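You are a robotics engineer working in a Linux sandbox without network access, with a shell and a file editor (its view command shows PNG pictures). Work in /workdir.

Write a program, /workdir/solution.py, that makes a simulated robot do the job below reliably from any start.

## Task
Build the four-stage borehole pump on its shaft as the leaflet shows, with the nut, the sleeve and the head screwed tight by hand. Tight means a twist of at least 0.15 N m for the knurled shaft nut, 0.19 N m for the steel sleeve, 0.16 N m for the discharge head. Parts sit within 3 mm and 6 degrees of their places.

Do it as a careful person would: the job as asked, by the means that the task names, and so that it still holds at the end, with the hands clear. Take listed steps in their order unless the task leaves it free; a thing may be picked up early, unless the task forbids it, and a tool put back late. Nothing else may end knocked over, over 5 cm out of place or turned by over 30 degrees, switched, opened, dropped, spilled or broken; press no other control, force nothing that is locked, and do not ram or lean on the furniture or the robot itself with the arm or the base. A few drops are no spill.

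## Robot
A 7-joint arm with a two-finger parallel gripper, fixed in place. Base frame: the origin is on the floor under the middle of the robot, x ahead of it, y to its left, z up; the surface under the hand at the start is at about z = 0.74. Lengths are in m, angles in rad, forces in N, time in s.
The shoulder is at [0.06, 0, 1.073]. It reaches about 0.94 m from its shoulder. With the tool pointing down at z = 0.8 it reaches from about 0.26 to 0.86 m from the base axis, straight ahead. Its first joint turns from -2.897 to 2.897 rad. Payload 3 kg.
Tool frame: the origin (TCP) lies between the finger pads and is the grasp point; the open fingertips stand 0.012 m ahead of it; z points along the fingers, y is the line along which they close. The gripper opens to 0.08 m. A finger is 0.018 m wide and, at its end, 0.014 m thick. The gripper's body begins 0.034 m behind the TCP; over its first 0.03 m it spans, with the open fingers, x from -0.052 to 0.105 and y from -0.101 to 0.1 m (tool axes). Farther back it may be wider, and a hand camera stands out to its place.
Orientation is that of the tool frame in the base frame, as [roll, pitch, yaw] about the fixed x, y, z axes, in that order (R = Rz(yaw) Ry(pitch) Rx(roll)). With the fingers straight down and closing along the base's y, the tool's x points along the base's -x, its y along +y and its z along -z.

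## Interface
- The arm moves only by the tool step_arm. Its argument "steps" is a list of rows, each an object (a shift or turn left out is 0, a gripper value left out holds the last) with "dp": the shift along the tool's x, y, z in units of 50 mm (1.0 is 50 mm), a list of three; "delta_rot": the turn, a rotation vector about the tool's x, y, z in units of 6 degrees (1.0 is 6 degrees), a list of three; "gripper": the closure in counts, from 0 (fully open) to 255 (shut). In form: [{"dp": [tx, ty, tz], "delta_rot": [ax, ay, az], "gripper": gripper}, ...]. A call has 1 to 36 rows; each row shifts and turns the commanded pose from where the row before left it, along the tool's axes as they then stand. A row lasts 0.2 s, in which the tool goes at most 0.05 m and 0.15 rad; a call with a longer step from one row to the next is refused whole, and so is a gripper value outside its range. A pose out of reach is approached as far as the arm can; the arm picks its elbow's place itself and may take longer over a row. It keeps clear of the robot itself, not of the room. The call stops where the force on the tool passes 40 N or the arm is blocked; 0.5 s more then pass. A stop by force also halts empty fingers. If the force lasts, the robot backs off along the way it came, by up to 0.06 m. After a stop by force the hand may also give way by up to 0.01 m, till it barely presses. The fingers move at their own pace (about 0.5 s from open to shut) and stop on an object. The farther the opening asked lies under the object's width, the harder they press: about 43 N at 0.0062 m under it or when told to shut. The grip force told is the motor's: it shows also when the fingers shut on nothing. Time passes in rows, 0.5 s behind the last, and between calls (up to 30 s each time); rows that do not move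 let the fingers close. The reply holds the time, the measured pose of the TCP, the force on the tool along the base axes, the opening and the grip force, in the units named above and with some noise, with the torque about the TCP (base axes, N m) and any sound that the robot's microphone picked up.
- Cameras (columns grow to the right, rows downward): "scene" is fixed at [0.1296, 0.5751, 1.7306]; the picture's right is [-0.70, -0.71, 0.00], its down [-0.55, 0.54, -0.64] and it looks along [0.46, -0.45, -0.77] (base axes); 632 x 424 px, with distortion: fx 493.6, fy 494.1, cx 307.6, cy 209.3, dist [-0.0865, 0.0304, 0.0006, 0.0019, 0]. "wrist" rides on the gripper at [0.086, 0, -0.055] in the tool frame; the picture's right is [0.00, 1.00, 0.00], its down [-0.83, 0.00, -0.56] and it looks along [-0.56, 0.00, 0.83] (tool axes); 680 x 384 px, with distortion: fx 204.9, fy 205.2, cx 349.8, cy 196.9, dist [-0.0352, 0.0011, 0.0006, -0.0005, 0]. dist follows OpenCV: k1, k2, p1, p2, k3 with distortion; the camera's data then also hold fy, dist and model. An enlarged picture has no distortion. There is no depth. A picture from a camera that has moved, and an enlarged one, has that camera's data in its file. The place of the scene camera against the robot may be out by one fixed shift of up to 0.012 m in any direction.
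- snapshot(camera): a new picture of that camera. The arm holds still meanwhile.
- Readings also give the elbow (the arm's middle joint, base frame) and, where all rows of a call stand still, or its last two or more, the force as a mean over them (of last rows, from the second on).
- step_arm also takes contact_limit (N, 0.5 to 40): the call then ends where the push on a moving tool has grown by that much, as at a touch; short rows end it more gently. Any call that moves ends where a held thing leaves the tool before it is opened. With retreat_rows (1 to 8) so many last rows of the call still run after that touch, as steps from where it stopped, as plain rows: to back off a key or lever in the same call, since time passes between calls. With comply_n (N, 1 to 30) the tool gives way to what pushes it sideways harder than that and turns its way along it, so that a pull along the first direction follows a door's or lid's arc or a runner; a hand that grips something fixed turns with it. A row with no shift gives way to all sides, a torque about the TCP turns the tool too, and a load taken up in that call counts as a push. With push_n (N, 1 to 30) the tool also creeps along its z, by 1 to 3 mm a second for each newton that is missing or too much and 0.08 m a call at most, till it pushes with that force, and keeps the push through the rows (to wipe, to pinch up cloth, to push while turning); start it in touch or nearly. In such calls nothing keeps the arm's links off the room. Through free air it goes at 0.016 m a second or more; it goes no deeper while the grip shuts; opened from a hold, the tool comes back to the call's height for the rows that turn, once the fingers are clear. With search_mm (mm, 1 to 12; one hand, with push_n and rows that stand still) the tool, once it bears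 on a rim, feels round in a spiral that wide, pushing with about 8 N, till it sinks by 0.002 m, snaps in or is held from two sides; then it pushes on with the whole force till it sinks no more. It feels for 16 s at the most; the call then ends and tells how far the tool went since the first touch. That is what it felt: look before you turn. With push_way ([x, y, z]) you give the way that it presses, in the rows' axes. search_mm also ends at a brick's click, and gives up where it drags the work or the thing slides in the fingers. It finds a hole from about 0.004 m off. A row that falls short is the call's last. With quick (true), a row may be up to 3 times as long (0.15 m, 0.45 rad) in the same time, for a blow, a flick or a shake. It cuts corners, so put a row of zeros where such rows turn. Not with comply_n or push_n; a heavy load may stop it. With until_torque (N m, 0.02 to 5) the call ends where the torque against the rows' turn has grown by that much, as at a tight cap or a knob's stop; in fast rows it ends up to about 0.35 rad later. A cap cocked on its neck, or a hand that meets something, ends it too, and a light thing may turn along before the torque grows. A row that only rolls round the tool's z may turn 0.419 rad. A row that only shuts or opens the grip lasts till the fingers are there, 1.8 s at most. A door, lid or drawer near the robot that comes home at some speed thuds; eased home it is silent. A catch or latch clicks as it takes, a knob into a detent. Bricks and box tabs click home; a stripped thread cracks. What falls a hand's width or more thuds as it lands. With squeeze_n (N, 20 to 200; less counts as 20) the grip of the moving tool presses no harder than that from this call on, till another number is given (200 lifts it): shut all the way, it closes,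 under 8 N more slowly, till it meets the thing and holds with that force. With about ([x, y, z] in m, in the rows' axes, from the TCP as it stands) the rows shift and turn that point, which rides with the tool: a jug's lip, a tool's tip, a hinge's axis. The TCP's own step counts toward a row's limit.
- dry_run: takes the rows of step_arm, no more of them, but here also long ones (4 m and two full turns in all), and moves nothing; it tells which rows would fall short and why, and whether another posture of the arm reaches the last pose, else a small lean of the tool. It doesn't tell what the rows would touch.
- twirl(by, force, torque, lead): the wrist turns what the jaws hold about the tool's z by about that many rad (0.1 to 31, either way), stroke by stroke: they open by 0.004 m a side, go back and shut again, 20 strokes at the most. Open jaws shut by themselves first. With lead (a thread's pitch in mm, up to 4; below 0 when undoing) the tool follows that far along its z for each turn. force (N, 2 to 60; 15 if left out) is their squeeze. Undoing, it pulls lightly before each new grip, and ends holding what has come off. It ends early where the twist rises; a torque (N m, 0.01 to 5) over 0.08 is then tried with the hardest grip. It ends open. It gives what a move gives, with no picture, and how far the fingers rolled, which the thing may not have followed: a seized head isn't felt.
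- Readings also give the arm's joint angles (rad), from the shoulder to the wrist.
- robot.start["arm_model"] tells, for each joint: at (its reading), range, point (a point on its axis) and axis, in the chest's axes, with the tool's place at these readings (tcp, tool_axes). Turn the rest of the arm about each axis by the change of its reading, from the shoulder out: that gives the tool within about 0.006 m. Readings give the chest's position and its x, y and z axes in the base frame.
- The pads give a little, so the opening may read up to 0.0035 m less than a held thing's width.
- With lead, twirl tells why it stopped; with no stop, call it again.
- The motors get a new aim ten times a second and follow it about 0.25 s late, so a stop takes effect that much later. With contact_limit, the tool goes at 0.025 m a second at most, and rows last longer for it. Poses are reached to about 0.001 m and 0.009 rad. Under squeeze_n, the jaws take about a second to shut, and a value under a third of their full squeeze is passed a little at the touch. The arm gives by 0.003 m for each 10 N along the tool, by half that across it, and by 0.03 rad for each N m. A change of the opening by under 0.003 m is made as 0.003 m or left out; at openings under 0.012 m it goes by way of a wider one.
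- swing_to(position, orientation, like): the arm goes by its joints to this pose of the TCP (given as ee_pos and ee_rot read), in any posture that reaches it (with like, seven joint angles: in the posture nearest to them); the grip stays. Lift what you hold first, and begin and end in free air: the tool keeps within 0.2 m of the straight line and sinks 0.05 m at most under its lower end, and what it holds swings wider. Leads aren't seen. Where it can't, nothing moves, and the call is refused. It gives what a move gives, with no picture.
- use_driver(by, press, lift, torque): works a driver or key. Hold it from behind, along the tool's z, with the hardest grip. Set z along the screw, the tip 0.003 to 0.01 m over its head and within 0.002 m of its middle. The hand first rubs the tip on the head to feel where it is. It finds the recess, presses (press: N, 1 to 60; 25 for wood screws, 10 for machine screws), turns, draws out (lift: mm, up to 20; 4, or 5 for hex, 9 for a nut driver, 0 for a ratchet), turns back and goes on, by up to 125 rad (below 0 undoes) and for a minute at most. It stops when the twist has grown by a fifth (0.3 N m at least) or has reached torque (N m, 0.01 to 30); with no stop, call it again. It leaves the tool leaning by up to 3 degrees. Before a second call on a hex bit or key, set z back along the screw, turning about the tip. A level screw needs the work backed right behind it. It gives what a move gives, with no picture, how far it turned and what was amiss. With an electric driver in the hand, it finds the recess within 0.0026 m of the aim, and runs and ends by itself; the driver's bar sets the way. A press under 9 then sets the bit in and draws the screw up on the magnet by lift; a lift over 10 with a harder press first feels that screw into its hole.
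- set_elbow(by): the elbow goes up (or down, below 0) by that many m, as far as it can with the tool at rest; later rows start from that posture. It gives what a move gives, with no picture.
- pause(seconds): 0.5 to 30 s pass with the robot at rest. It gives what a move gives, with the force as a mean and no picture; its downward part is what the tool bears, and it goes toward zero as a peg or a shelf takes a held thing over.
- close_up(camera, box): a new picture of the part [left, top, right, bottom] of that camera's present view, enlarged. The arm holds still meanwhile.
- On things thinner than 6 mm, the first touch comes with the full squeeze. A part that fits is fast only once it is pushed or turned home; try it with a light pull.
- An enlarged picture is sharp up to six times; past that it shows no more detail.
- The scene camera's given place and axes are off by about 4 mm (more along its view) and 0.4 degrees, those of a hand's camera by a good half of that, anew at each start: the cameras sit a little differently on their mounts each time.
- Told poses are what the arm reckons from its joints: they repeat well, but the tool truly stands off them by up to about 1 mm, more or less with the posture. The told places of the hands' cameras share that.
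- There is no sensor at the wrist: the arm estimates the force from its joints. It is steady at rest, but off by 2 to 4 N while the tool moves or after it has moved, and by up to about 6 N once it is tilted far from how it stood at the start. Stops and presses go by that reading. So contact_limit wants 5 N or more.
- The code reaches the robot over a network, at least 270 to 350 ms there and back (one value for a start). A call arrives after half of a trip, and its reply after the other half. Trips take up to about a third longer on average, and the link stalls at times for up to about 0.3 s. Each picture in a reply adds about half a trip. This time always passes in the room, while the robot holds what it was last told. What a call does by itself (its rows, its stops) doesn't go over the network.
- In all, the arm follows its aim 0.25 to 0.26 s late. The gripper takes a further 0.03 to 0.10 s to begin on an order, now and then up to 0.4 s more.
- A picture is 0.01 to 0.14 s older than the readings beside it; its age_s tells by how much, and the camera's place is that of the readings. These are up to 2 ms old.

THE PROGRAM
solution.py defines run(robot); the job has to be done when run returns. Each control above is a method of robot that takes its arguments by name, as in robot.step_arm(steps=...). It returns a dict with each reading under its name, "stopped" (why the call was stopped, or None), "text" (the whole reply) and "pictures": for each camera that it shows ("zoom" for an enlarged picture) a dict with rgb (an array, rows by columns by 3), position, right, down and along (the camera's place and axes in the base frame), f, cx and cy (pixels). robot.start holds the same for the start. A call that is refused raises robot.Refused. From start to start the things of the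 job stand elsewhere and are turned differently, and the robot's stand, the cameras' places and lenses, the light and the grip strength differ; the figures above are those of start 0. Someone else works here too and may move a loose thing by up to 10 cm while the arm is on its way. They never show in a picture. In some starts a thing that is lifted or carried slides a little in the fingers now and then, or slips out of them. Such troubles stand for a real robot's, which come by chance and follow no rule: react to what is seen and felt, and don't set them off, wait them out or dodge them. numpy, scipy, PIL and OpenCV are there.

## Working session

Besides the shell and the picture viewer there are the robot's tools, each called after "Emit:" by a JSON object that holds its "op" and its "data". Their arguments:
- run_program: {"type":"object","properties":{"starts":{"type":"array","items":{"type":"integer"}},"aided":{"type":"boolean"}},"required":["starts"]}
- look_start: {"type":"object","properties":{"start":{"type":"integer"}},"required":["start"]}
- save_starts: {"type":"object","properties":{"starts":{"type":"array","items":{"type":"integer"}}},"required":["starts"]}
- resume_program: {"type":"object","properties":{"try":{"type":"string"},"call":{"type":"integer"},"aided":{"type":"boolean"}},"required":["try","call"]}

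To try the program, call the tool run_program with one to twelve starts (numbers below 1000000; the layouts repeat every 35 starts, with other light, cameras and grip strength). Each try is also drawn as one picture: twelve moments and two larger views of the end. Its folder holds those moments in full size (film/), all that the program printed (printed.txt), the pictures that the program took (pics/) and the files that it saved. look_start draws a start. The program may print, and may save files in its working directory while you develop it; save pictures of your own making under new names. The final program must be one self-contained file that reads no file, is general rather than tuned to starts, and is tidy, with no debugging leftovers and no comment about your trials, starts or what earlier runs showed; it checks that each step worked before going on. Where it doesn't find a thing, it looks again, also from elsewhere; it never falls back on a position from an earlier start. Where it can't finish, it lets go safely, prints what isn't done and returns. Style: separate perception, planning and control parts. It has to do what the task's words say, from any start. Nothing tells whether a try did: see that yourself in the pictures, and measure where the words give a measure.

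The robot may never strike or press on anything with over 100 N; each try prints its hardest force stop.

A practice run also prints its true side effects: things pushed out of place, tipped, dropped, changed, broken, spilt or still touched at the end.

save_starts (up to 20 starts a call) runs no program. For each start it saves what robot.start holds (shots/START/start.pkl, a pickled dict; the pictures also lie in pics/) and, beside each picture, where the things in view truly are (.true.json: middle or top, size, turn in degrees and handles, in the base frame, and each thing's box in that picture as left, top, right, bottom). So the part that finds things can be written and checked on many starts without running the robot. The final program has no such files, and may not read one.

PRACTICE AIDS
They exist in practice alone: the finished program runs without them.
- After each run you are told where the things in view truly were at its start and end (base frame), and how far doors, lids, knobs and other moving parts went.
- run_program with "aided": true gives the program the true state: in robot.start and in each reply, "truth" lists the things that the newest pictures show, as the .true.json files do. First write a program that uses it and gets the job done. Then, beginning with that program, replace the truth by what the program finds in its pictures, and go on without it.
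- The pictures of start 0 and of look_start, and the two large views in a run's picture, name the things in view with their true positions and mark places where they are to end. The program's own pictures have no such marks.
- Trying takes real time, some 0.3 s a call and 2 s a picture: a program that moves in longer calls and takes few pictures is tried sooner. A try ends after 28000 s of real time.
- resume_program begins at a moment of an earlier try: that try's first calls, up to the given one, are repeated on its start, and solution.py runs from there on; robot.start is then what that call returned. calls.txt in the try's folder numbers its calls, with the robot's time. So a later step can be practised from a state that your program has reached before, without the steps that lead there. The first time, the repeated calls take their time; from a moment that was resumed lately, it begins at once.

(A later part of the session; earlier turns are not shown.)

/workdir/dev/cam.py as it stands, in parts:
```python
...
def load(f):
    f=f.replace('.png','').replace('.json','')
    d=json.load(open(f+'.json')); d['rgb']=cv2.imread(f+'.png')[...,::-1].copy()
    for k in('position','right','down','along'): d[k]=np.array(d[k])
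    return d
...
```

View /tmp/a.png

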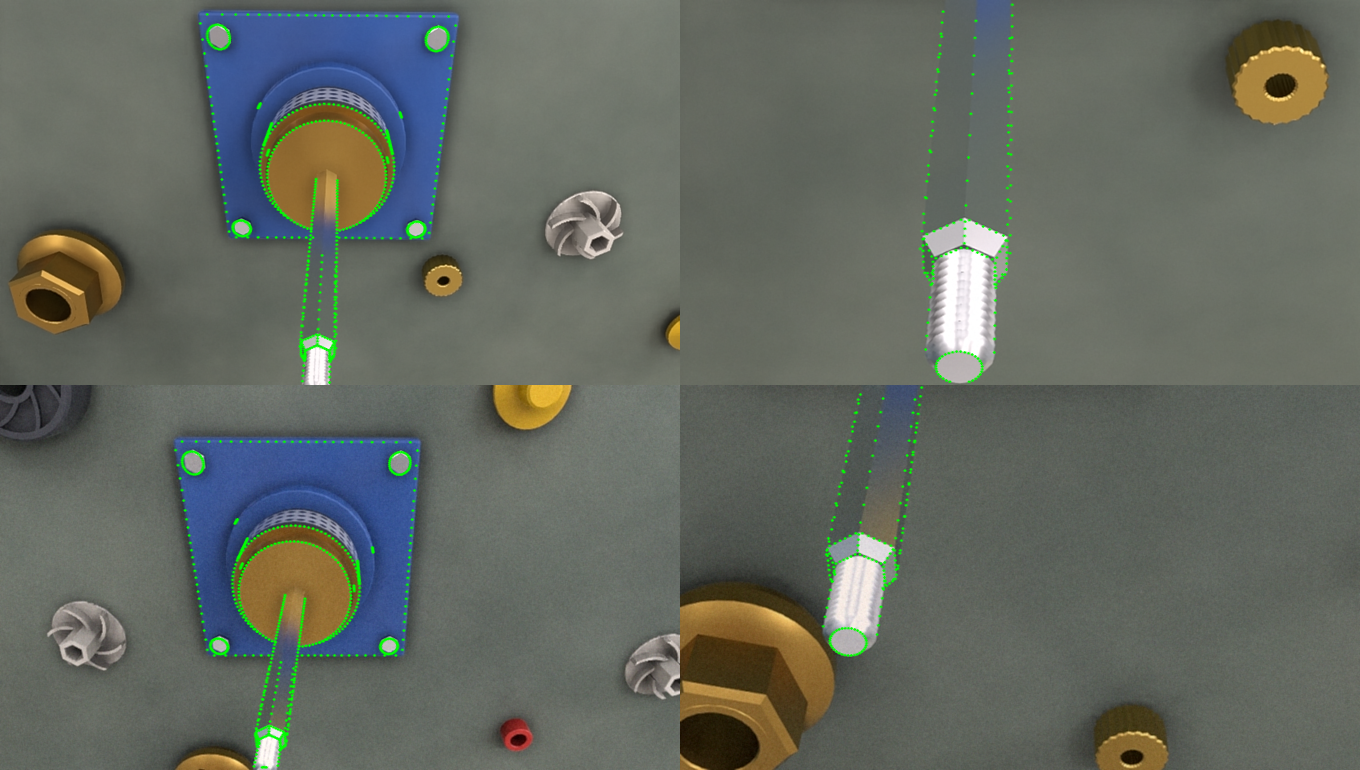

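```bash
cd /workdir; ls; ls dev dev/src runs; cat dev/src/*.py
```

```text
dev
pics
runs
shots
solution.py
start0
dev:
cam.py
core0.py
lib.py
mont.py
src
x0.py
x1.py

dev/src:
10_head.py
20_shapes.py
30_fit.py

runs:
002_start0
003_start3
004_start0
005_start0
006_start0
007_start0
008_start0
009_start0
010_start0
011_start0
012_start0
013_start2
"""Builds the four-stage borehole pump on its shaft.

Parts of the program:
  shapes      what the parts look like and how they are held
  perception  colour survey of the bench, edge fits of single parts, camera calibration
  planning    reach, clearance, choice of grasps and of free places
  control     arm motions
  job         the steps of the leaflet, each checked before the next
"""
from dataclasses import dataclass, field

import cv2
import numpy as np
from scipy.spatial.transform import Rotation

MM = 1e-3
DEG = np.pi / 180
TABLE_Z = 0.74
UP = np.array([0.0, 0.0, 1.0])


class Trouble(Exception):
    """A step did not work."""


def rot(vector):
    return Rotation.from_rotvec(vector).as_matrix()


def rotvec(matrix):
    return Rotation.from_matrix(matrix).as_rotvec()


def rot_z(angle):
    return rot([0, 0, angle])


def unit(v):
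    return v / np.maximum(np.linalg.norm(v, axis=-1, keepdims=True), 1e-12)


def wrap(angle, period=2 * np.pi):
    return (angle + period / 2) % period - period / 2


def level(angle):
    """The horizontal unit vector with this heading."""
    return np.array([np.cos(angle), np.sin(angle), 0.0])


def heading(v):
    return np.arctan2(v[1], v[0])


def gap(a, b):
    """Horizontal distance."""
    return float(np.hypot(a[0] - b[0], a[1] - b[1]))


def lean_of(R):
    """Angle between a frame's z axis and the vertical."""
    return float(np.arccos(np.clip(R[2, 2], -1, 1)))


@dataclass
class Pose:
    p: np.ndarray
    R: np.ndarray = field(default_factory=lambda: np.eye(3))

    def __matmul__(self, other):
        return Pose(self.p + self.R @ other.p, self.R @ other.R)

    def inverse(self):
        return Pose(-self.R.T @ self.p, self.R.T)

    def apply(self, points):
        return points @ self.R.T + self.p

    def shifted(self, by):
        return Pose(self.p + by, self.R)

    def at_height(self, z):
        return Pose(np.array([self.p[0], self.p[1], z]), self.R)


# ======================================================================================
# Shapes (sizes in mm, z up from the foot; a polygon's radius is taken across its flats)
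# ======================================================================================

def rim(radius, z, sides=0, centre=(0, 0), turn=0.0):
    """Points and tangents of a level circle, or of a polygon with a corner at `turn`."""
    count = 12 * int(np.clip(radius / 3, 3, 8))
    a = (np.arange(count) + 0.5) / count * 2 * np.pi
    normal = (np.floor(a * sides / (2 * np.pi)) + 0.5) * 2 * np.pi / sides if sides else a
    r = radius / np.cos(a - normal)
    a, normal = a + turn, normal + turn
    points = np.c_[centre[0] + r * np.cos(a), centre[1] + r * np.sin(a), np.full(count, z)]
    return points * MM, np.c_[-np.sin(normal), np.cos(normal), np.zeros(count)]


def line(a, b, count):
    a, b = np.array(a, float), np.array(b, float)
    share = (np.arange(count)[:, None] + 0.5) / count
    return (a + share * (b - a)) * MM, np.tile(unit(b - a), (count, 1))


def hex_ridges(r0, z0, r1, z1, count):
    corners = [level(k * 60 * DEG) / np.cos(30 * DEG) for k in range(6)]
    return [line(c * r0 + z0 * UP, c * r1 + z1 * UP, count) for c in corners]


class Shape:
    """A stack of bodies (z0, z1, r0, r1, sides), less bores, with the edges that show."""

    def __init__(self, bodies, edges, bores=()):
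        self.bodies, self.bores = bodies, bores
        self.points = np.vstack([e[0] for e in edges])
        self.tangents = np.vstack([e[1] for e in edges])
        self.height = max(b[1] for b in bodies) * MM
        self.radius = max(max(b[2:4]) for b in bodies) * MM

    @staticmethod
    def _within(points, bodies, margin):
        x, y, z = np.moveaxis(points / MM, -1, 0)
        distance, angle = np.hypot(x, y), np.arctan2(y, x)
        found = np.zeros(z.shape, bool)
        for z0, z1, r0, r1, sides in bodies:
            reach = distance
            if sides:
                corner = np.pi / 4 if sides == 4 else 0.0
                reach = distance * np.cos((angle - corner) % (2 * np.pi / sides) - np.pi / sides)
            found |= (z > z0 + margin / 2) & (z < z1 - margin / 2) & (
                reach < r0 + (r1 - r0) * (z - z0) / (z1 - z0) - margin)
        return found

    def contains(self, points):
        return self._within(points, self.bodies, 0.2) & ~self._within(points, self.bores, -0.2)

    def visible_edges(self, eye):
        """Points and tangents of the edges and flanks seen from `eye` (the shape's frame)."""
        edges = [(self.points, self.tangents)]
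        distance = np.hypot(*eye[:2]) / MM
        for z0, z1, r0, r1, sides in self.bodies:
            if not sides and r0 == r1 and z1 - z0 > 5 and distance > 1.2 * r0:
                for side in (-1, 1):
                    foot = r0 * level(heading(eye) + side * np.arccos(r0 / distance))
                    edges.append(line(foot + z0 * UP, foot + z1 * UP, int(min(z1 - z0, 60) / 1.5)))
        points, tangents = (np.vstack(e) for e in zip(*edges))
        steps = np.geomspace(0.7 * MM, 2 * self.radius + self.height, 36)
        rays = points[:, None] + unit(eye - points)[:, None] * steps[:, None]
        seen = ~self.contains(rays).any(axis=1)
        return points[seen], tangents[seen]


IMPELLER_SHAPE = Shape(
    [(0, 1.5, 20, 20, 0), (0, 22, 7, 7, 6)],
    [rim(20, 1.0), rim(7, 22, 6), rim(4.2, 22, 6), *hex_ridges(7, 10, 7, 21.5, 6)],
    [(0, 22, 4.2, 4.2, 6)])
BOWL_SHAPE = Shape(
    [(0, 21, 25, 25, 0), (20, 22, 26, 24, 0)],
    [rim(25, 0.3), rim(25, 21), rim(21.5, 22), rim(8.5, 22)],
    [(0, 22, 8.5, 8.5, 0)])
BUSH_SHAPE = Shape(
    [(0, 12, 8.5, 8.5, 0)],
    [rim(8.5, 0.3), rim(8.5, 11.6), rim(4.9, 11.8)],
    [(0, 12, 4.9, 4.9, 0)])
NUT_SHAPE = Shape(
    [(0, 12, 10.8, 10.8, 0)],
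    [rim(10.8, 0.3), rim(10.8, 11.7), rim(3.4, 11.8)],
    [(0, 12, 3.2, 3.2, 0)])
SEAT_SHAPE = Shape(
    [(0, 35.5, 25, 25, 0), (34, 37, 26.5, 23.5, 0)],
    [rim(25, 0.3), rim(25, 35.5), rim(10.5, 36)],
    [(0, 37, 10.5, 10.5, 0)])
VALVE_SHAPE = Shape(
    [(0, 5, 9.5, 9.5, 0), (5, 8, 16, 16, 0), (7, 23, 7, 7, 0), (22, 24, 8, 6, 0)],
    [rim(16, 5), rim(16, 8), rim(7, 23), rim(6, 24)])
HEAD_SHAPE = Shape(
    [(0, 8, 25.5, 25.5, 0), (8, 13, 28, 28, 0), (12, 36, 19, 19, 6), (34, 38, 21, 17, 6)],
    [rim(28, 8), rim(28, 13), rim(19, 36, 6), rim(17, 38, 6), rim(11.2, 38),
     *hex_ridges(19, 18, 19, 36, 8)],
    [(0, 38, 11.2, 11.2, 0)])
SLEEVE_SHAPE = Shape(
    [(0, 141, 28, 28, 0)],
    [rim(28, 0), rim(26, 0), rim(28, 141), rim(26, 141)],
    [(0, 141, 26, 26, 0)])

BOLTS = [(x, y) for x in (-46, 46) for y in (-46, 46)]
STAND_SHAPE = Shape(
    [(0, 8, 54, 54, 4), (7, 16, 36, 36, 0), (15, 45, 28, 28, 0), (44, 51.5, 25.5, 25.5, 0),
     (52, 152, 4.3, 4.3, 0)],
    [rim(54, 7.5, 4, turn=45 * DEG), rim(28, 45), rim(24, 53), rim(2, 165),
     *(rim(4.7, 12, centre=b) for b in BOLTS)])
SHAFT_SHAPE = Shape(
    [(53, 151, 4, 4, 6), (150, 153.5, 4.4, 2.9, 6), (153, 164, 3, 3, 0)],
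    [rim(4, 151, 6), rim(2.9, 153.5, 6), *hex_ridges(4, 151, 2.9, 153.5, 4),
     *hex_ridges(4, 115, 4, 151, 10)])


# ======================================================================================
# Perception: cameras and edge fits
# ======================================================================================

class View:
    """A picture with its camera. `mount` corrects the camera's told place and axes;
    `screen` tells which base-frame points the robot's own hand hides from it."""

    def __init__(self, picture, mount=np.zeros(6), screen=None):
        self.rgb = picture["rgb"]
        self.size = np.array(self.rgb.shape[1::-1])
        self.told = Pose(np.array(picture["position"], float),
                         np.array([picture[k] for k in ("right", "down", "along")], float).T)
        self.focal = np.array([picture["f"], picture.get("fy", picture["f"])], float)
        self.centre = np.array([picture["cx"], picture["cy"]], float)
        self.dist = np.array(picture.get("dist", np.zeros(5)), float)
        self.screen = screen
        self._gradients = {}
        self.set_mount(mount)

    def set_mount(self, mount):
        self.pose = self.told @ Pose(mount[:3], rot(mount[3:]))

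    def project(self, points):
        """Pixels of base-frame points; points behind the camera fall far outside."""
        local = (points - self.pose.p) @ self.pose.R
        x, y = np.moveaxis(local[..., :2] / np.maximum(local[..., 2:], 1e-4), -1, 0)
        if self.dist.any():
            k1, k2, p1, p2, k3 = self.dist
            r2 = np.minimum(x * x + y * y, 6.0)
            k = 1 + r2 * (k1 + r2 * (k2 + r2 * k3))
            x, y = (x * k + 2 * p1 * x * y + p2 * (r2 + 2 * x * x),
                    y * k + p1 * (r2 + 2 * y * y) + 2 * p2 * x * y)
        return self.centre + self.focal * np.stack([x, y], axis=-1)

    def in_frame(self, pixels, margin=2):
        return ((pixels >= margin) & (pixels <= self.size - 1 - margin)).all(axis=-1)

    def shows(self, points):
        shown = self.in_frame(self.project(points))
        return shown & ~self.screen(points) if self.screen else shown

    def scale_at(self, point):
        """Pixels per metre."""
        return self.focal[0] / max((point - self.pose.p) @ self.pose.R[:, 2], 0.01)

    def normals(self, points, tangents):
        along = unit(self.project(points + tangents * 1e-4) - self.project(points))
        return along[..., ::-1] * [1, -1]

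    def contrast(self, pixels, normals, blur):
        """Strength of the edges at these pixels, across the given normals."""
        if blur not in self._gradients:
            smooth = cv2.GaussianBlur(np.log(self.rgb.astype(np.float32) + 20), (0, 0), blur)
            self._gradients[blur] = [cv2.Sobel(smooth, cv2.CV_32F, *d, scale=blur / 8)
                                     for d in ((1, 0), (0, 1))]
        gx, gy = (sample(g, pixels) for g in self._gradients[blur])
        return np.linalg.norm(gx * normals[..., :1] + gy * normals[..., 1:], axis=-1)


def sample(image, pixels):
    """Interpolated values of an image at an array of pixels (0 outside of it)."""
    flat = np.clip(pixels.reshape(-1, 2), -1e4, 1e4).astype(np.float32)
    rows = -(-len(flat) // 1024)
    padded = np.resize(flat, (rows, 1024, 2))
    values = cv2.remap(image, padded, None, cv2.INTER_LINEAR)
    return values.reshape(rows * 1024, -1)[:len(flat)].reshape(pixels.shape[:-1] + image.shape[2:])


FAINT_EDGE, CLEAR_EDGE = 0.012, 0.06


def edges_in_view(view, shape, pose):
    points, tangents = shape.visible_edges(pose.inverse().apply(view.pose.p))
    shown = view.shows(pose.apply(points))
    return points[shown], tangents[shown]


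def edge_scores(view, shape, pose, shifts, blur):
    """How well the shape's edges lie on the picture's, for each shift of the pose."""
    points, tangents = edges_in_view(view, shape, pose)
    if len(points) < 20:
        return np.zeros(len(shifts))
    keep = slice(None, None, max(1, len(points) // 120))
    points, tangents = pose.apply(points[keep]), tangents[keep] @ pose.R.T
    normals = view.normals(points, tangents)
    pixels = view.project(points + np.asarray(shifts)[:, None])
    along = view.contrast(pixels, normals[:, ::-1] * [1, -1], blur)
    across = view.contrast(pixels, normals, blur)
    return (np.minimum(across, CLEAR_EDGE) / CLEAR_EDGE * (across > 1.5 * along)).mean(axis=1)


def nearest_edges(view, pixels, normals, width):
    """Offsets along the normals to the edges near these pixels, and the edges' weights."""
    offsets = np.linspace(-width, width, int(4 * width) + 1)
    profile = view.contrast(pixels[:, None] + normals[:, None] * offsets[:, None], normals[:, None], 1.0)
    middle = profile[:, 1:-1]
    peak = (middle >= profile[:, :-2]) & (middle > profile[:, 2:]) & (middle > FAINT_EDGE)
    merit = peak * np.sqrt(middle) * np.exp(-(offsets[1:-1] / width) ** 2)
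    row, best = np.arange(len(pixels)), merit.argmax(axis=1)
    left, top, right = (profile[row, best + k] for k in range(3))
    finer = 0.5 * (left - right) / np.minimum(left - 2 * top + right, -1e-9)
    found = offsets[best + 1] + np.clip(finer, -0.5, 0.5) * (offsets[1] - offsets[0])
    return found, peak[row, best] * np.minimum(top / CLEAR_EDGE, 1.0)


def fit_edges(views, shape, place, start, spread, widths=(8, 5, 3, 2.5)):
    """Adjusts the numbers `start` till the shape at the pose `place(numbers)` lies on the
    edges in the views. `spread` tells how far each number may be expected to be off.
    Returns the numbers and the share of the shape's edges that were found."""
    start, spread = np.array(start, float), np.array(spread, float)
    numbers, share = start.copy(), 0.0
    for width in widths:
        pose = place(numbers)
        edges = [edges_in_view(v, shape, pose) for v in views]
        if sum(len(points) for points, _ in edges) < 30:
            return numbers, 0.0

        def pixels_at(trial):
            placed = place(trial)
            return [v.project(placed.apply(points)) for v, (points, _) in zip(views, edges)]

        for _ in range(3):
            pose = place(numbers)
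            normals = [v.normals(pose.apply(p), t @ pose.R.T) for v, (p, t) in zip(views, edges)]
            pixels = pixels_at(numbers)
            hits = [nearest_edges(v, px, n, width) for v, px, n in zip(views, pixels, normals) if len(px)]
            misses, weights = (np.concatenate(h) for h in zip(*hits))
            slopes = np.array([
                ((np.vstack(pixels_at(numbers + step)) - np.vstack(pixels)) * np.vstack(normals)).sum(axis=1)
                for step in np.diag(spread * 1e-3)]).T / 1e-3
            change = np.zeros(len(numbers))
            for _ in range(4):
                trust = 0.2 * weights / (1 + ((misses - slopes @ change) / (0.3 * width)) ** 2)
                change = np.linalg.solve(slopes.T @ (slopes * trust[:, None]) + np.eye(len(numbers)),
                                         slopes.T @ (trust * misses) - (numbers - start) / spread)
            numbers = numbers + change * spread
            share = float(np.mean((weights > 0) & (np.abs(misses - slopes @ change) < 1.5)))
    place(numbers)
    return numbers, share
```

```bash
cd /workdir; cat dev/lib.py; cat dev/x1.py; cat dev/cam.py; cat /tmp/t.py; cat solution.py | head -120
```

```text
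import sys,glob,json,os,pickle
sys.path.insert(0,'/workdir/dev')
for _f in sorted(glob.glob('/workdir/dev/src/*.py')): exec(compile(open(_f).read(),_f,'exec'))
from cam import load
np.set_printoptions(precision=4,suppress=True,linewidth=160)
def rundir(run): return glob.glob(f'/workdir/runs/{run:03d}_*')[0]
def pic(run,n): return load(glob.glob(f'{rundir(run)}/pics/{n:03d}_*.png')[0])
def overlay(v,items,sc=1.0):
    im=cv2.resize(v.rgb,None,fx=sc,fy=sc,interpolation=cv2.INTER_CUBIC)
    for shape,pose in items:
        X,T=edges_in_view(v,shape,pose)
        for p in (v.project(pose.apply(X))+.5)*sc-.5: cv2.circle(im,(int(p[0]*16),int(p[1]*16)),12,(0,255,0),-1,cv2.LINE_AA,4)
    return im
def tile(ims,cols,out='/tmp/a.png',sc=1):
    if sc!=1: ims=[cv2.resize(i,None,fx=sc,fy=sc,interpolation=cv2.INTER_AREA) for i in ims]
    h=max(i.shape[0] for i in ims); w=max(i.shape[1] for i in ims); M=np.zeros((-(-len(ims)//cols)*h,cols*w,3),np.uint8)
    for k,i in enumerate(ims): M[k//cols*h:k//cols*h+i.shape[0],k%cols*w:k%cols*w+i.shape[1]]=i
    cv2.imwrite(out,M[...,::-1])
def peaks(views,pose,rs,zs,sides=0,k=10,shape=None,centres=[(0,0)],turn=0):
    from scipy.ndimage import maximum_filter
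    M=np.zeros((len(zs),len(rs)))
    a=(np.arange(72)+.5)/72*2*np.pi; nm=(np.floor(a*sides/(2*np.pi))+.5)*2*np.pi/sides if sides else a
    U=np.c_[np.cos(a+turn),np.sin(a+turn),0*a]/np.cos(a-nm)[:,None]; T=np.c_[-np.sin(nm+turn),np.cos(nm+turn),0*a]@pose.R.T
    for c in centres:
      X=pose.apply((rs[None,:,None,None]*U+zs[:,None,None,None]*UP+[*c,0])*MM)
      for v in views: M+=np.sqrt(v.contrast(v.project(X),v.normals(X,T),.7)).mean(-1)/len(views)/len(centres)
    I=np.argwhere(M==maximum_filter(M,5)); I=sorted(I,key=lambda i:-M[tuple(i)])[:k]
    return [(round(float(rs[j]),1),round(float(zs[i]),1),round(float(M[i,j]),2)) for i,j in I]
import numpy as np, cv2, pickle, math, time
from scipy.spatial.transform import Rotation as Rot
def pose(r):
    return np.array(r['ee_pos']), Rot.from_euler('xyz', r['ee_rot']).as_matrix()
def down(yaw=0., tilt=0.):
    return Rot.from_euler('z',yaw).as_matrix()@Rot.from_euler('y',-tilt).as_matrix()@np.diag([-1.,1,-1])
def cnt(w): return int(round(np.clip(255*(1-w/.08),0,255)))
class A:
    def __init__(s,robot):
        s.r=robot; s.last=robot.start; s.cmd=pose(s.last)
    def rows(s,p,R,step=.04,ang=.12):
        p0,R0=s.cmd
        w=Rot.from_matrix(R0.T@R).as_rotvec(); d=np.array(p)-p0
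        n=max(1,int(np.ceil(max(np.linalg.norm(d)/step,np.linalg.norm(w)/ang))))
        out=[]
        for i in range(n):
            Ri=R0@Rot.from_rotvec(w*i/n).as_matrix()
            out.append(dict(dp=(Ri.T@d/n/.05).tolist(),delta_rot=(w/n/np.radians(6)).tolist()))
        return out
    def step(s,rows,**k):
        for i in range(0,len(rows),36):
            s.last=s.r.step_arm(steps=rows[i:i+36],**k)
            if s.last['stopped']: break
        return s.last
    def show(s,tag):
        r=s.last
        extra=[l for l in r['text'].split('\n') if l.split(':')[0] not in('time_s','ee_pos','ee_rot','force','torque','opening','finger_force','joint angles','elbow','chest position','chest axes',"joints allow a turn about the tool's z of")]
        print(tag,r['ee_pos'],r['ee_rot'],'F',r['force'],'M',r['torque'],'op',r['opening'],r['finger_force'],'t',r['time_s'],extra)
    def go(s,p,R=None,step=.04,ang=.12,**k):
        R=s.cmd[1] if R is None else R
        s.step(s.rows(p,R,step,ang),**k)
        s.cmd=(np.array(p,float),R)
        if s.last['stopped'] or 'push_n' in k or 'comply_n' in k: s.cmd=pose(s.last)
        s.show('go%s'%np.round(p,4))
        return s.last
    def z(s,z,**k): return s.go([*s.cmd[0][:2],z],**k)
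    def grip(s,w,**k):
        s.step([dict(gripper=cnt(w))],**k); s.show('grip %.3f'%w)
    def twirl(s,**k):
        s.last=s.r.twirl(**k); s.cmd=pose(s.last); s.show('twirl %s'%k)
    def wristcam(s):
        p,R=pose(s.last)
        return dict(position=p+R@[.086,0,-.055],right=R@[0,1,0],down=R@[-.8275,0,-.5614],along=R@[-.5614,0,.8275])
    def zoom(s,X,half):
        c=s.wristcam(); d=np.array(X)-c['position']
        x,y,z=d@c['right'],d@c['down'],d@c['along']
        r2=(x*x+y*y)/z/z; k=1-.0352*r2+.0011*r2*r2
        u,v=349.8+204.9*x/z*k,196.9+205.2*y/z*k
        h=max(32,half/z*205); w=h*680/384
        box=[int(max(0,u-w)),int(max(0,v-h)),int(min(680,u+w)),int(min(384,v+h))]
        return s.r.close_up(camera='wrist',box=box)
    def sync(s):
        s.cmd=pose(s.last)
FLIP=np.diag([-1.,-1,1])
import json,numpy as np,cv2
def load(f):
    f=f.replace('.png','').replace('.json','')
    d=json.load(open(f+'.json')); d['rgb']=cv2.imread(f+'.png')[...,::-1].copy()
    for k in('position','right','down','along'): d[k]=np.array(d[k])
    return d
def axes(c): return np.array([c['right'],c['down'],c['along']])
def proj(c,X):
    d=(np.asarray(X)-c['position'])@axes(c).T
    x,y=d[...,0]/d[...,2],d[...,1]/d[...,2]
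    if 'dist' in c:
        k1,k2,p1,p2,k3=c['dist']; r2=x*x+y*y; k=1+k1*r2+k2*r2*r2+k3*r2**3
        x,y=x*k+2*p1*x*y+p2*(r2+2*x*x),y*k+p1*(r2+2*y*y)+2*p2*x*y
    return np.stack([c['cx']+c['f']*x,c['cy']+c.get('fy',c['f'])*y],-1)
def ray(c,uv):
    uv=np.asarray(uv,float)
    if 'dist' in c:
        K=np.array([[c['f'],0,c['cx']],[0,c['fy'],c['cy']],[0,0,1]])
        xy=cv2.undistortPointsIter(uv.reshape(-1,1,2),K,np.array(c['dist'],float),None,None,(3,50,1e-9)).reshape(uv.shape)
    else: xy=(uv-[c['cx'],c['cy']])/c['f']
    d=np.concatenate([xy,np.ones(xy.shape[:-1]+(1,))],-1)@axes(c)
    return d/np.linalg.norm(d,axis=-1,keepdims=True)
def onz(c,uv,z):
    d=ray(c,uv); return c['position']+d*((z-c['position'][2])/d[...,2])[...,None]
def tri(obs):
    A=0;b=0
    for c,uv in obs:
        d=ray(c,uv); M=np.eye(3)-np.outer(d,d); A=A+M; b=b+M@c['position']
    return np.linalg.solve(A,b)
exec(open('/workdir/dev/lib.py').read())
import time
def calib(views,xy,yaw,q0=np.zeros(6)):
    def place(n):
        for v in views: v.set_mount(n[3:])
        return Pose(np.array([n[0],n[1],TABLE_Z]),rot_z(n[2]))
    n,sh=fit_edges(views,STAND_SHAPE,place,[*xy,yaw,*q0],[.005,.005,.05]+[.003]*3+[.004]*3,widths=(12,12,8,5,3,2.5))
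    return n,sh,place(n)
ims=[]
for run,ns,xy in [(5,(5,9,12,16,4,7,11,15,22,24),(.6537,.1)),(13,(5,8,12,16,4,7,11,15),(.588,-.04))]:
    views=[View(pic(run,n)) for n in ns]
    t=time.time()
    if run==13:
        sh=np.array([[x,y,0] for x in np.arange(-20,20,1) for y in np.arange(-20,20,1)])*MM
        sc=sum(edge_scores(v,STAND_SHAPE,Pose(np.array([*xy,.74])),sh,3.) for v in views[:4]); xy=xy+sh[sc.argmax()][:2]; print(xy,sc.max())
    n,sh,P=calib(views,xy,0); print(n,sh,time.time()-t)
    print('round',peaks(views,P,np.arange(20,42,.2),np.arange(0,60,.25),k=14))
    print('sq',peaks(views,P,np.arange(50,60,.1),np.arange(-2,14,.25),4,k=4,turn=np.pi/4))
    print('bolt',peaks(views,P,np.arange(3,7,.1),np.arange(6,16,.25),0,k=3,centres=BOLTS))
    print('tip',peaks(views,P,np.arange(1,4,.1),np.arange(158,170,.2),k=3))
    ys=np.arange(0,60,1)*DEG
    sc=[sum(edge_scores(v,SHAFT_SHAPE,Pose(P.p,rot_z(y)),np.zeros((1,3)),1.)[0] for v in views) for y in ys]; y=ys[np.argmax(sc)]; print(y/DEG,np.round(sc,1))
    print('hex',peaks(views,Pose(P.p,rot_z(y)),np.arange(2,5,.1),np.arange(145,158,.2),6,k=3))
    ims+=[overlay(v,[(STAND_SHAPE,P),(SHAFT_SHAPE,Pose(P.p,rot_z(y)))]) for v in (views[1],views[5])]
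tile(ims,2)
import numpy as np, cv2, pickle, math, time
from scipy.spatial.transform import Rotation as Rot
def pose(r):
    return np.array(r['ee_pos']), Rot.from_euler('xyz', r['ee_rot']).as_matrix()
def down(yaw=0., tilt=0.):
    return Rot.from_euler('z',yaw).as_matrix()@Rot.from_euler('y',-tilt).as_matrix()@np.diag([-1.,1,-1])
def cnt(w): return int(round(np.clip(255*(1-w/.08),0,255)))
class A:
    def __init__(s,robot):
        s.r=robot; s.last=robot.start; s.cmd=pose(s.last)
    def rows(s,p,R,step=.04,ang=.12):
        p0,R0=s.cmd
        w=Rot.from_matrix(R0.T@R).as_rotvec(); d=np.array(p)-p0
        n=max(1,int(np.ceil(max(np.linalg.norm(d)/step,np.linalg.norm(w)/ang))))
        out=[]
        for i in range(n):
            Ri=R0@Rot.from_rotvec(w*i/n).as_matrix()
            out.append(dict(dp=(Ri.T@d/n/.05).tolist(),delta_rot=(w/n/np.radians(6)).tolist()))
        return out
    def step(s,rows,**k):
        for i in range(0,len(rows),36):
            s.last=s.r.step_arm(steps=rows[i:i+36],**k)
            if s.last['stopped']: break
        return s.last
    def show(s,tag):
        r=s.last
        extra=[l for l in r['text'].split('\n') if l.split(':')[0] not in('time_s','ee_pos','ee_rot','force','torque','opening','finger_force','joint angles','elbow','chest position','chest axes',"joints allow a turn about the tool's z of")]
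        print(tag,r['ee_pos'],r['ee_rot'],'F',r['force'],'M',r['torque'],'op',r['opening'],r['finger_force'],'t',r['time_s'],extra)
    def go(s,p,R=None,step=.04,ang=.12,**k):
        R=s.cmd[1] if R is None else R
        s.step(s.rows(p,R,step,ang),**k)
        s.cmd=(np.array(p,float),R)
        if s.last['stopped'] or 'push_n' in k or 'comply_n' in k: s.cmd=pose(s.last)
        s.show('go%s'%np.round(p,4))
        return s.last
    def z(s,z,**k): return s.go([*s.cmd[0][:2],z],**k)
    def grip(s,w,**k):
        s.step([dict(gripper=cnt(w))],**k); s.show('grip %.3f'%w)
    def twirl(s,**k):
        s.last=s.r.twirl(**k); s.cmd=pose(s.last); s.show('twirl %s'%k)
    def wristcam(s):
        p,R=pose(s.last)
        return dict(position=p+R@[.086,0,-.055],right=R@[0,1,0],down=R@[-.8275,0,-.5614],along=R@[-.5614,0,.8275])
    def zoom(s,X,half):
        c=s.wristcam(); d=np.array(X)-c['position']
        x,y,z=d@c['right'],d@c['down'],d@c['along']
        r2=(x*x+y*y)/z/z; k=1-.0352*r2+.0011*r2*r2
        u,v=349.8+204.9*x/z*k,196.9+205.2*y/z*k
        h=max(32,half/z*205); w=h*680/384
        box=[int(max(0,u-w)),int(max(0,v-h)),int(min(680,u+w)),int(min(384,v+h))]
        return s.r.close_up(camera='wrist',box=box)
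    def sync(s):
        s.cmd=pose(s.last)
FLIP=np.diag([-1.,-1,1])
def run(robot):
    a=A(robot)
    T=robot.start['truth']
    S=np.array([.6,-.03,.9])
    a.go([.5,-.04,1.05],down())
    for yaw in (-1.57,0,1.57,3.14):
        a.go(S+[0,0,.05],down(yaw))
        a.zoom(S-[0,0,.0],.015)
        a.zoom(S-[0,0,.11],.08)
    a.go(S+[0,0,.1],down(1.5))
    for n in ['stage impeller','shaft bush','valve seat','diffuser bowl','discharge head','knurled shaft nut','check valve']:
        cs=[np.array(t['centre']) for t in T if t['name']==n]
        c=max(cs,key=lambda c:np.hypot(*(c[:2]-S[:2]))*(c[0]<.72))
        yaw=np.arctan2(c[1],c[0]-.06)
        for k,(dy,h) in enumerate([(-1.5,.1),(.4,.1),(2.4,.1),(.4,.06)]):
            near=np.hypot(*(c[:2]-S[:2]))<.14
            if k==0: a.z(1.0); a.go([c[0],c[1],1.0],down(yaw+dy))
            z=.9 if near else .74+h
            R=down(yaw+dy)
            a.go([c[0],c[1],z]+R[:,0]*(.04 if k==3 or near else 0),R)
            r=a.zoom(c,.035); print('PIC',n,r['taken'] if 'taken' in r else '',[t for t in r['truth'] if t['name']==n and np.hypot(*(np.array(t['centre'])-c)[:2])<.11])
    print('.'*2000)
```

View /workdir/start0/pics/000_scene.png

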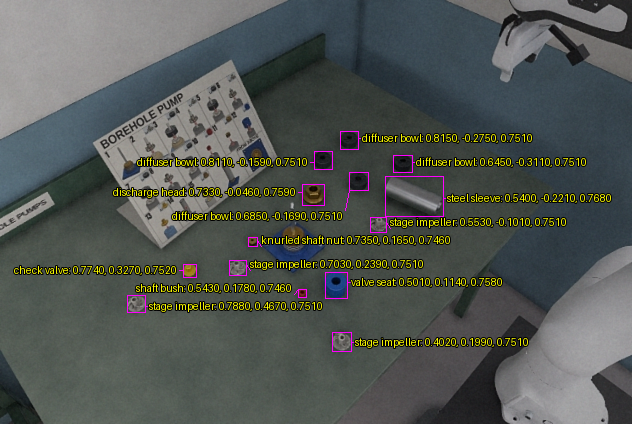

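View /workdir/start0/pics/000_wrist.png

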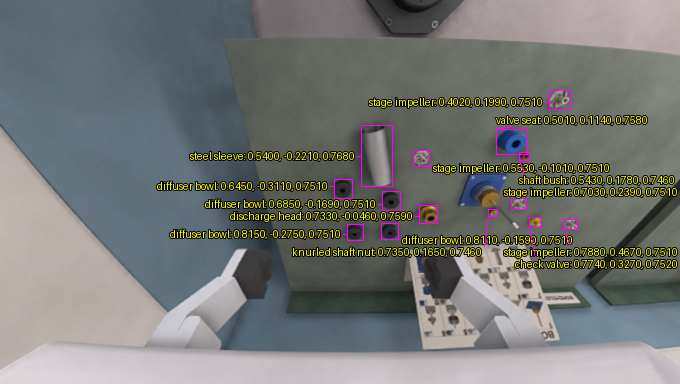

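```bash
cd /workdir; ls shots/0 shots/0/pics; cat shots/0/pics/000_scene.true.json | python3 -c "
import json,sys
d=json.load(sys.stdin)
for t in (d if isinstance(d,list) else d.get('things',d)): print(t)
"; cat runs/012_start0/calls.txt | tail -70 | cut -c1-150
```

```text
shots/0:
pics
start.pkl

shots/0/pics:
000_scene.json
000_scene.png
000_scene.true.json
000_wrist.json
000_wrist.png
000_wrist.true.json
{'name': 'stage impeller', 'centre': [0.402, 0.199, 0.751], 'size': [0.039, 0.04, 0.022], 'yaw': 1.0, 'tilt': 0, 'foot_top_z': [0.74, 0.762], 'box': [332, 332, 351, 351]}
{'name': 'diffuser bowl', 'centre': [0.645, -0.311, 0.751], 'size': [0.05, 0.05, 0.022], 'yaw': 102.0, 'tilt': 0, 'foot_top_z': [0.74, 0.762], 'box': [393, 155, 412, 172]}
{'name': 'stage impeller', 'centre': [0.703, 0.239, 0.751], 'size': [0.039, 0.04, 0.022], 'yaw': -90.0, 'tilt': 0, 'foot_top_z': [0.74, 0.762], 'box': [229, 260, 246, 275]}
{'name': 'diffuser bowl', 'centre': [0.811, -0.159, 0.751], 'size': [0.05, 0.05, 0.022], 'yaw': -10.0, 'tilt': 0, 'foot_top_z': [0.74, 0.762], 'box': [314, 151, 332, 169]}
{'name': 'stage impeller', 'centre': [0.553, -0.101, 0.751], 'size': [0.039, 0.04, 0.022], 'yaw': -120.0, 'tilt': 0, 'foot_top_z': [0.74, 0.762], 'box': [370, 217, 386, 232]}
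{'name': 'diffuser bowl', 'centre': [0.815, -0.275, 0.751], 'size': [0.05, 0.05, 0.022], 'yaw': 4.0, 'tilt': 0, 'foot_top_z': [0.74, 0.762], 'box': [340, 131, 358, 149]}
{'name': 'stage impeller', 'centre': [0.788, 0.467, 0.751], 'size': [0.039, 0.04, 0.022], 'yaw': 145.0, 'tilt': 0, 'foot_top_z': [0.74, 0.762], 'box': [127, 295, 145, 312]}
{'name': 'diffuser bowl', 'centre': [0.685, -0.169, 0.751], 'size': [0.05, 0.05, 0.022], 'yaw': 63.0, 'tilt': 0, 'foot_top_z': [0.74, 0.762], 'box': [349, 172, 368, 190]}
{'name': 'shaft bush', 'centre': [0.543, 0.178, 0.746], 'size': [0.017, 0.017, 0.012], 'yaw': 46.0, 'tilt': 0, 'foot_top_z': [0.74, 0.752], 'box': [298, 289, 306, 297]}
{'name': 'valve seat', 'centre': [0.501, 0.114, 0.758], 'size': [0.05, 0.05, 0.037], 'yaw': 88.0, 'tilt': 0, 'foot_top_z': [0.74, 0.777], 'box': [325, 272, 347, 298]}
{'name': 'check valve', 'centre': [0.774, 0.327, 0.752], 'size': [0.032, 0.032, 0.024], 'yaw': 113.0, 'tilt': 0, 'foot_top_z': [0.74, 0.764], 'box': [183, 264, 196, 277]}
{'name': 'knurled shaft nut', 'centre': [0.735, 0.165, 0.746], 'size': [0.022, 0.022, 0.012], 'yaw': -165.0, 'tilt': 0, 'foot_top_z': [0.74, 0.752], 'box': [248, 237, 257, 246]}
{'name': 'steel sleeve', 'centre': [0.54, -0.221, 0.768], 'size': [0.056, 0.056, 0.141], 'yaw': 14.0, 'tilt': 90, 'foot_top_z': [0.74, 0.796], 'box': [385, 176, 443, 216]}
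{'name': 'discharge head', 'centre': [0.733, -0.046, 0.759], 'size': [0.056, 0.056, 0.038], 'yaw': 142.0, 'tilt': 0, 'foot_top_z': [0.74, 0.778], 'box': [302, 184, 324, 205]}
219 528.0 s step_arm
220 530.3 s step_arm
221 532.1 s step_arm
222 534.5 s step_arm
223 536.1 s step_arm
224 538.2 s step_arm
225 538.6 s close_up
226 541.1 s step_arm
227 542.3 s step_arm
228 543.4 s step_arm
229 545.7 s step_arm
230 547.0 s step_arm
231 548.0 s step_arm
232 548.4 s close_up
233 549.0 s snapshot
234 550.7 s step_arm
235 553.7 s step_arm
236 555.0 s step_arm
237 557.1 s step_arm
238 559.4 s step_arm
239 561.2 s step_arm
240 563.1 s step_arm
241 564.7 s step_arm
242 567.7 s step_arm
243 571.2 s step_arm
244 571.6 s snapshot
245 573.2 s step_arm
246 574.9 s step_arm
247 577.0 s step_arm
248 577.4 s snapshot
249 578.8 s step_arm
250 580.5 s step_arm
251 584.6 s step_arm
252 584.9 s snapshot
253 587.0 s step_arm
254 588.1 s step_arm
255 589.2 s step_arm
256 591.3 s step_arm
257 592.8 s step_arm
258 594.6 s step_arm
259 596.0 s step_arm
260 598.2 s step_arm
261 598.6 s close_up
262 601.1 s step_arm
263 602.2 s step_arm
264 603.3 s step_arm
265 606.7 s step_arm
266 607.1 s snapshot
267 607.7 s close_up
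268 630.3 s twirl
269 630.7 s snapshot
270 631.9 s step_arm
271 635.8 s step_arm
272 637.3 s step_arm
273 639.6 s step_arm
274 641.3 s step_arm
275 643.1 s step_arm
276 644.6 s step_arm
277 647.1 s step_arm
278 647.5 s close_up
279 649.5 s step_arm
280 650.9 s step_arm
281 651.9 s step_arm
282 654.6 s step_arm
283 655.1 s snapshot
284 678.0 s twirl
285 678.4 s snapshot
286 680.1 s step_arm
287 680.5 s snapshot
288 681.0 s close_up
```

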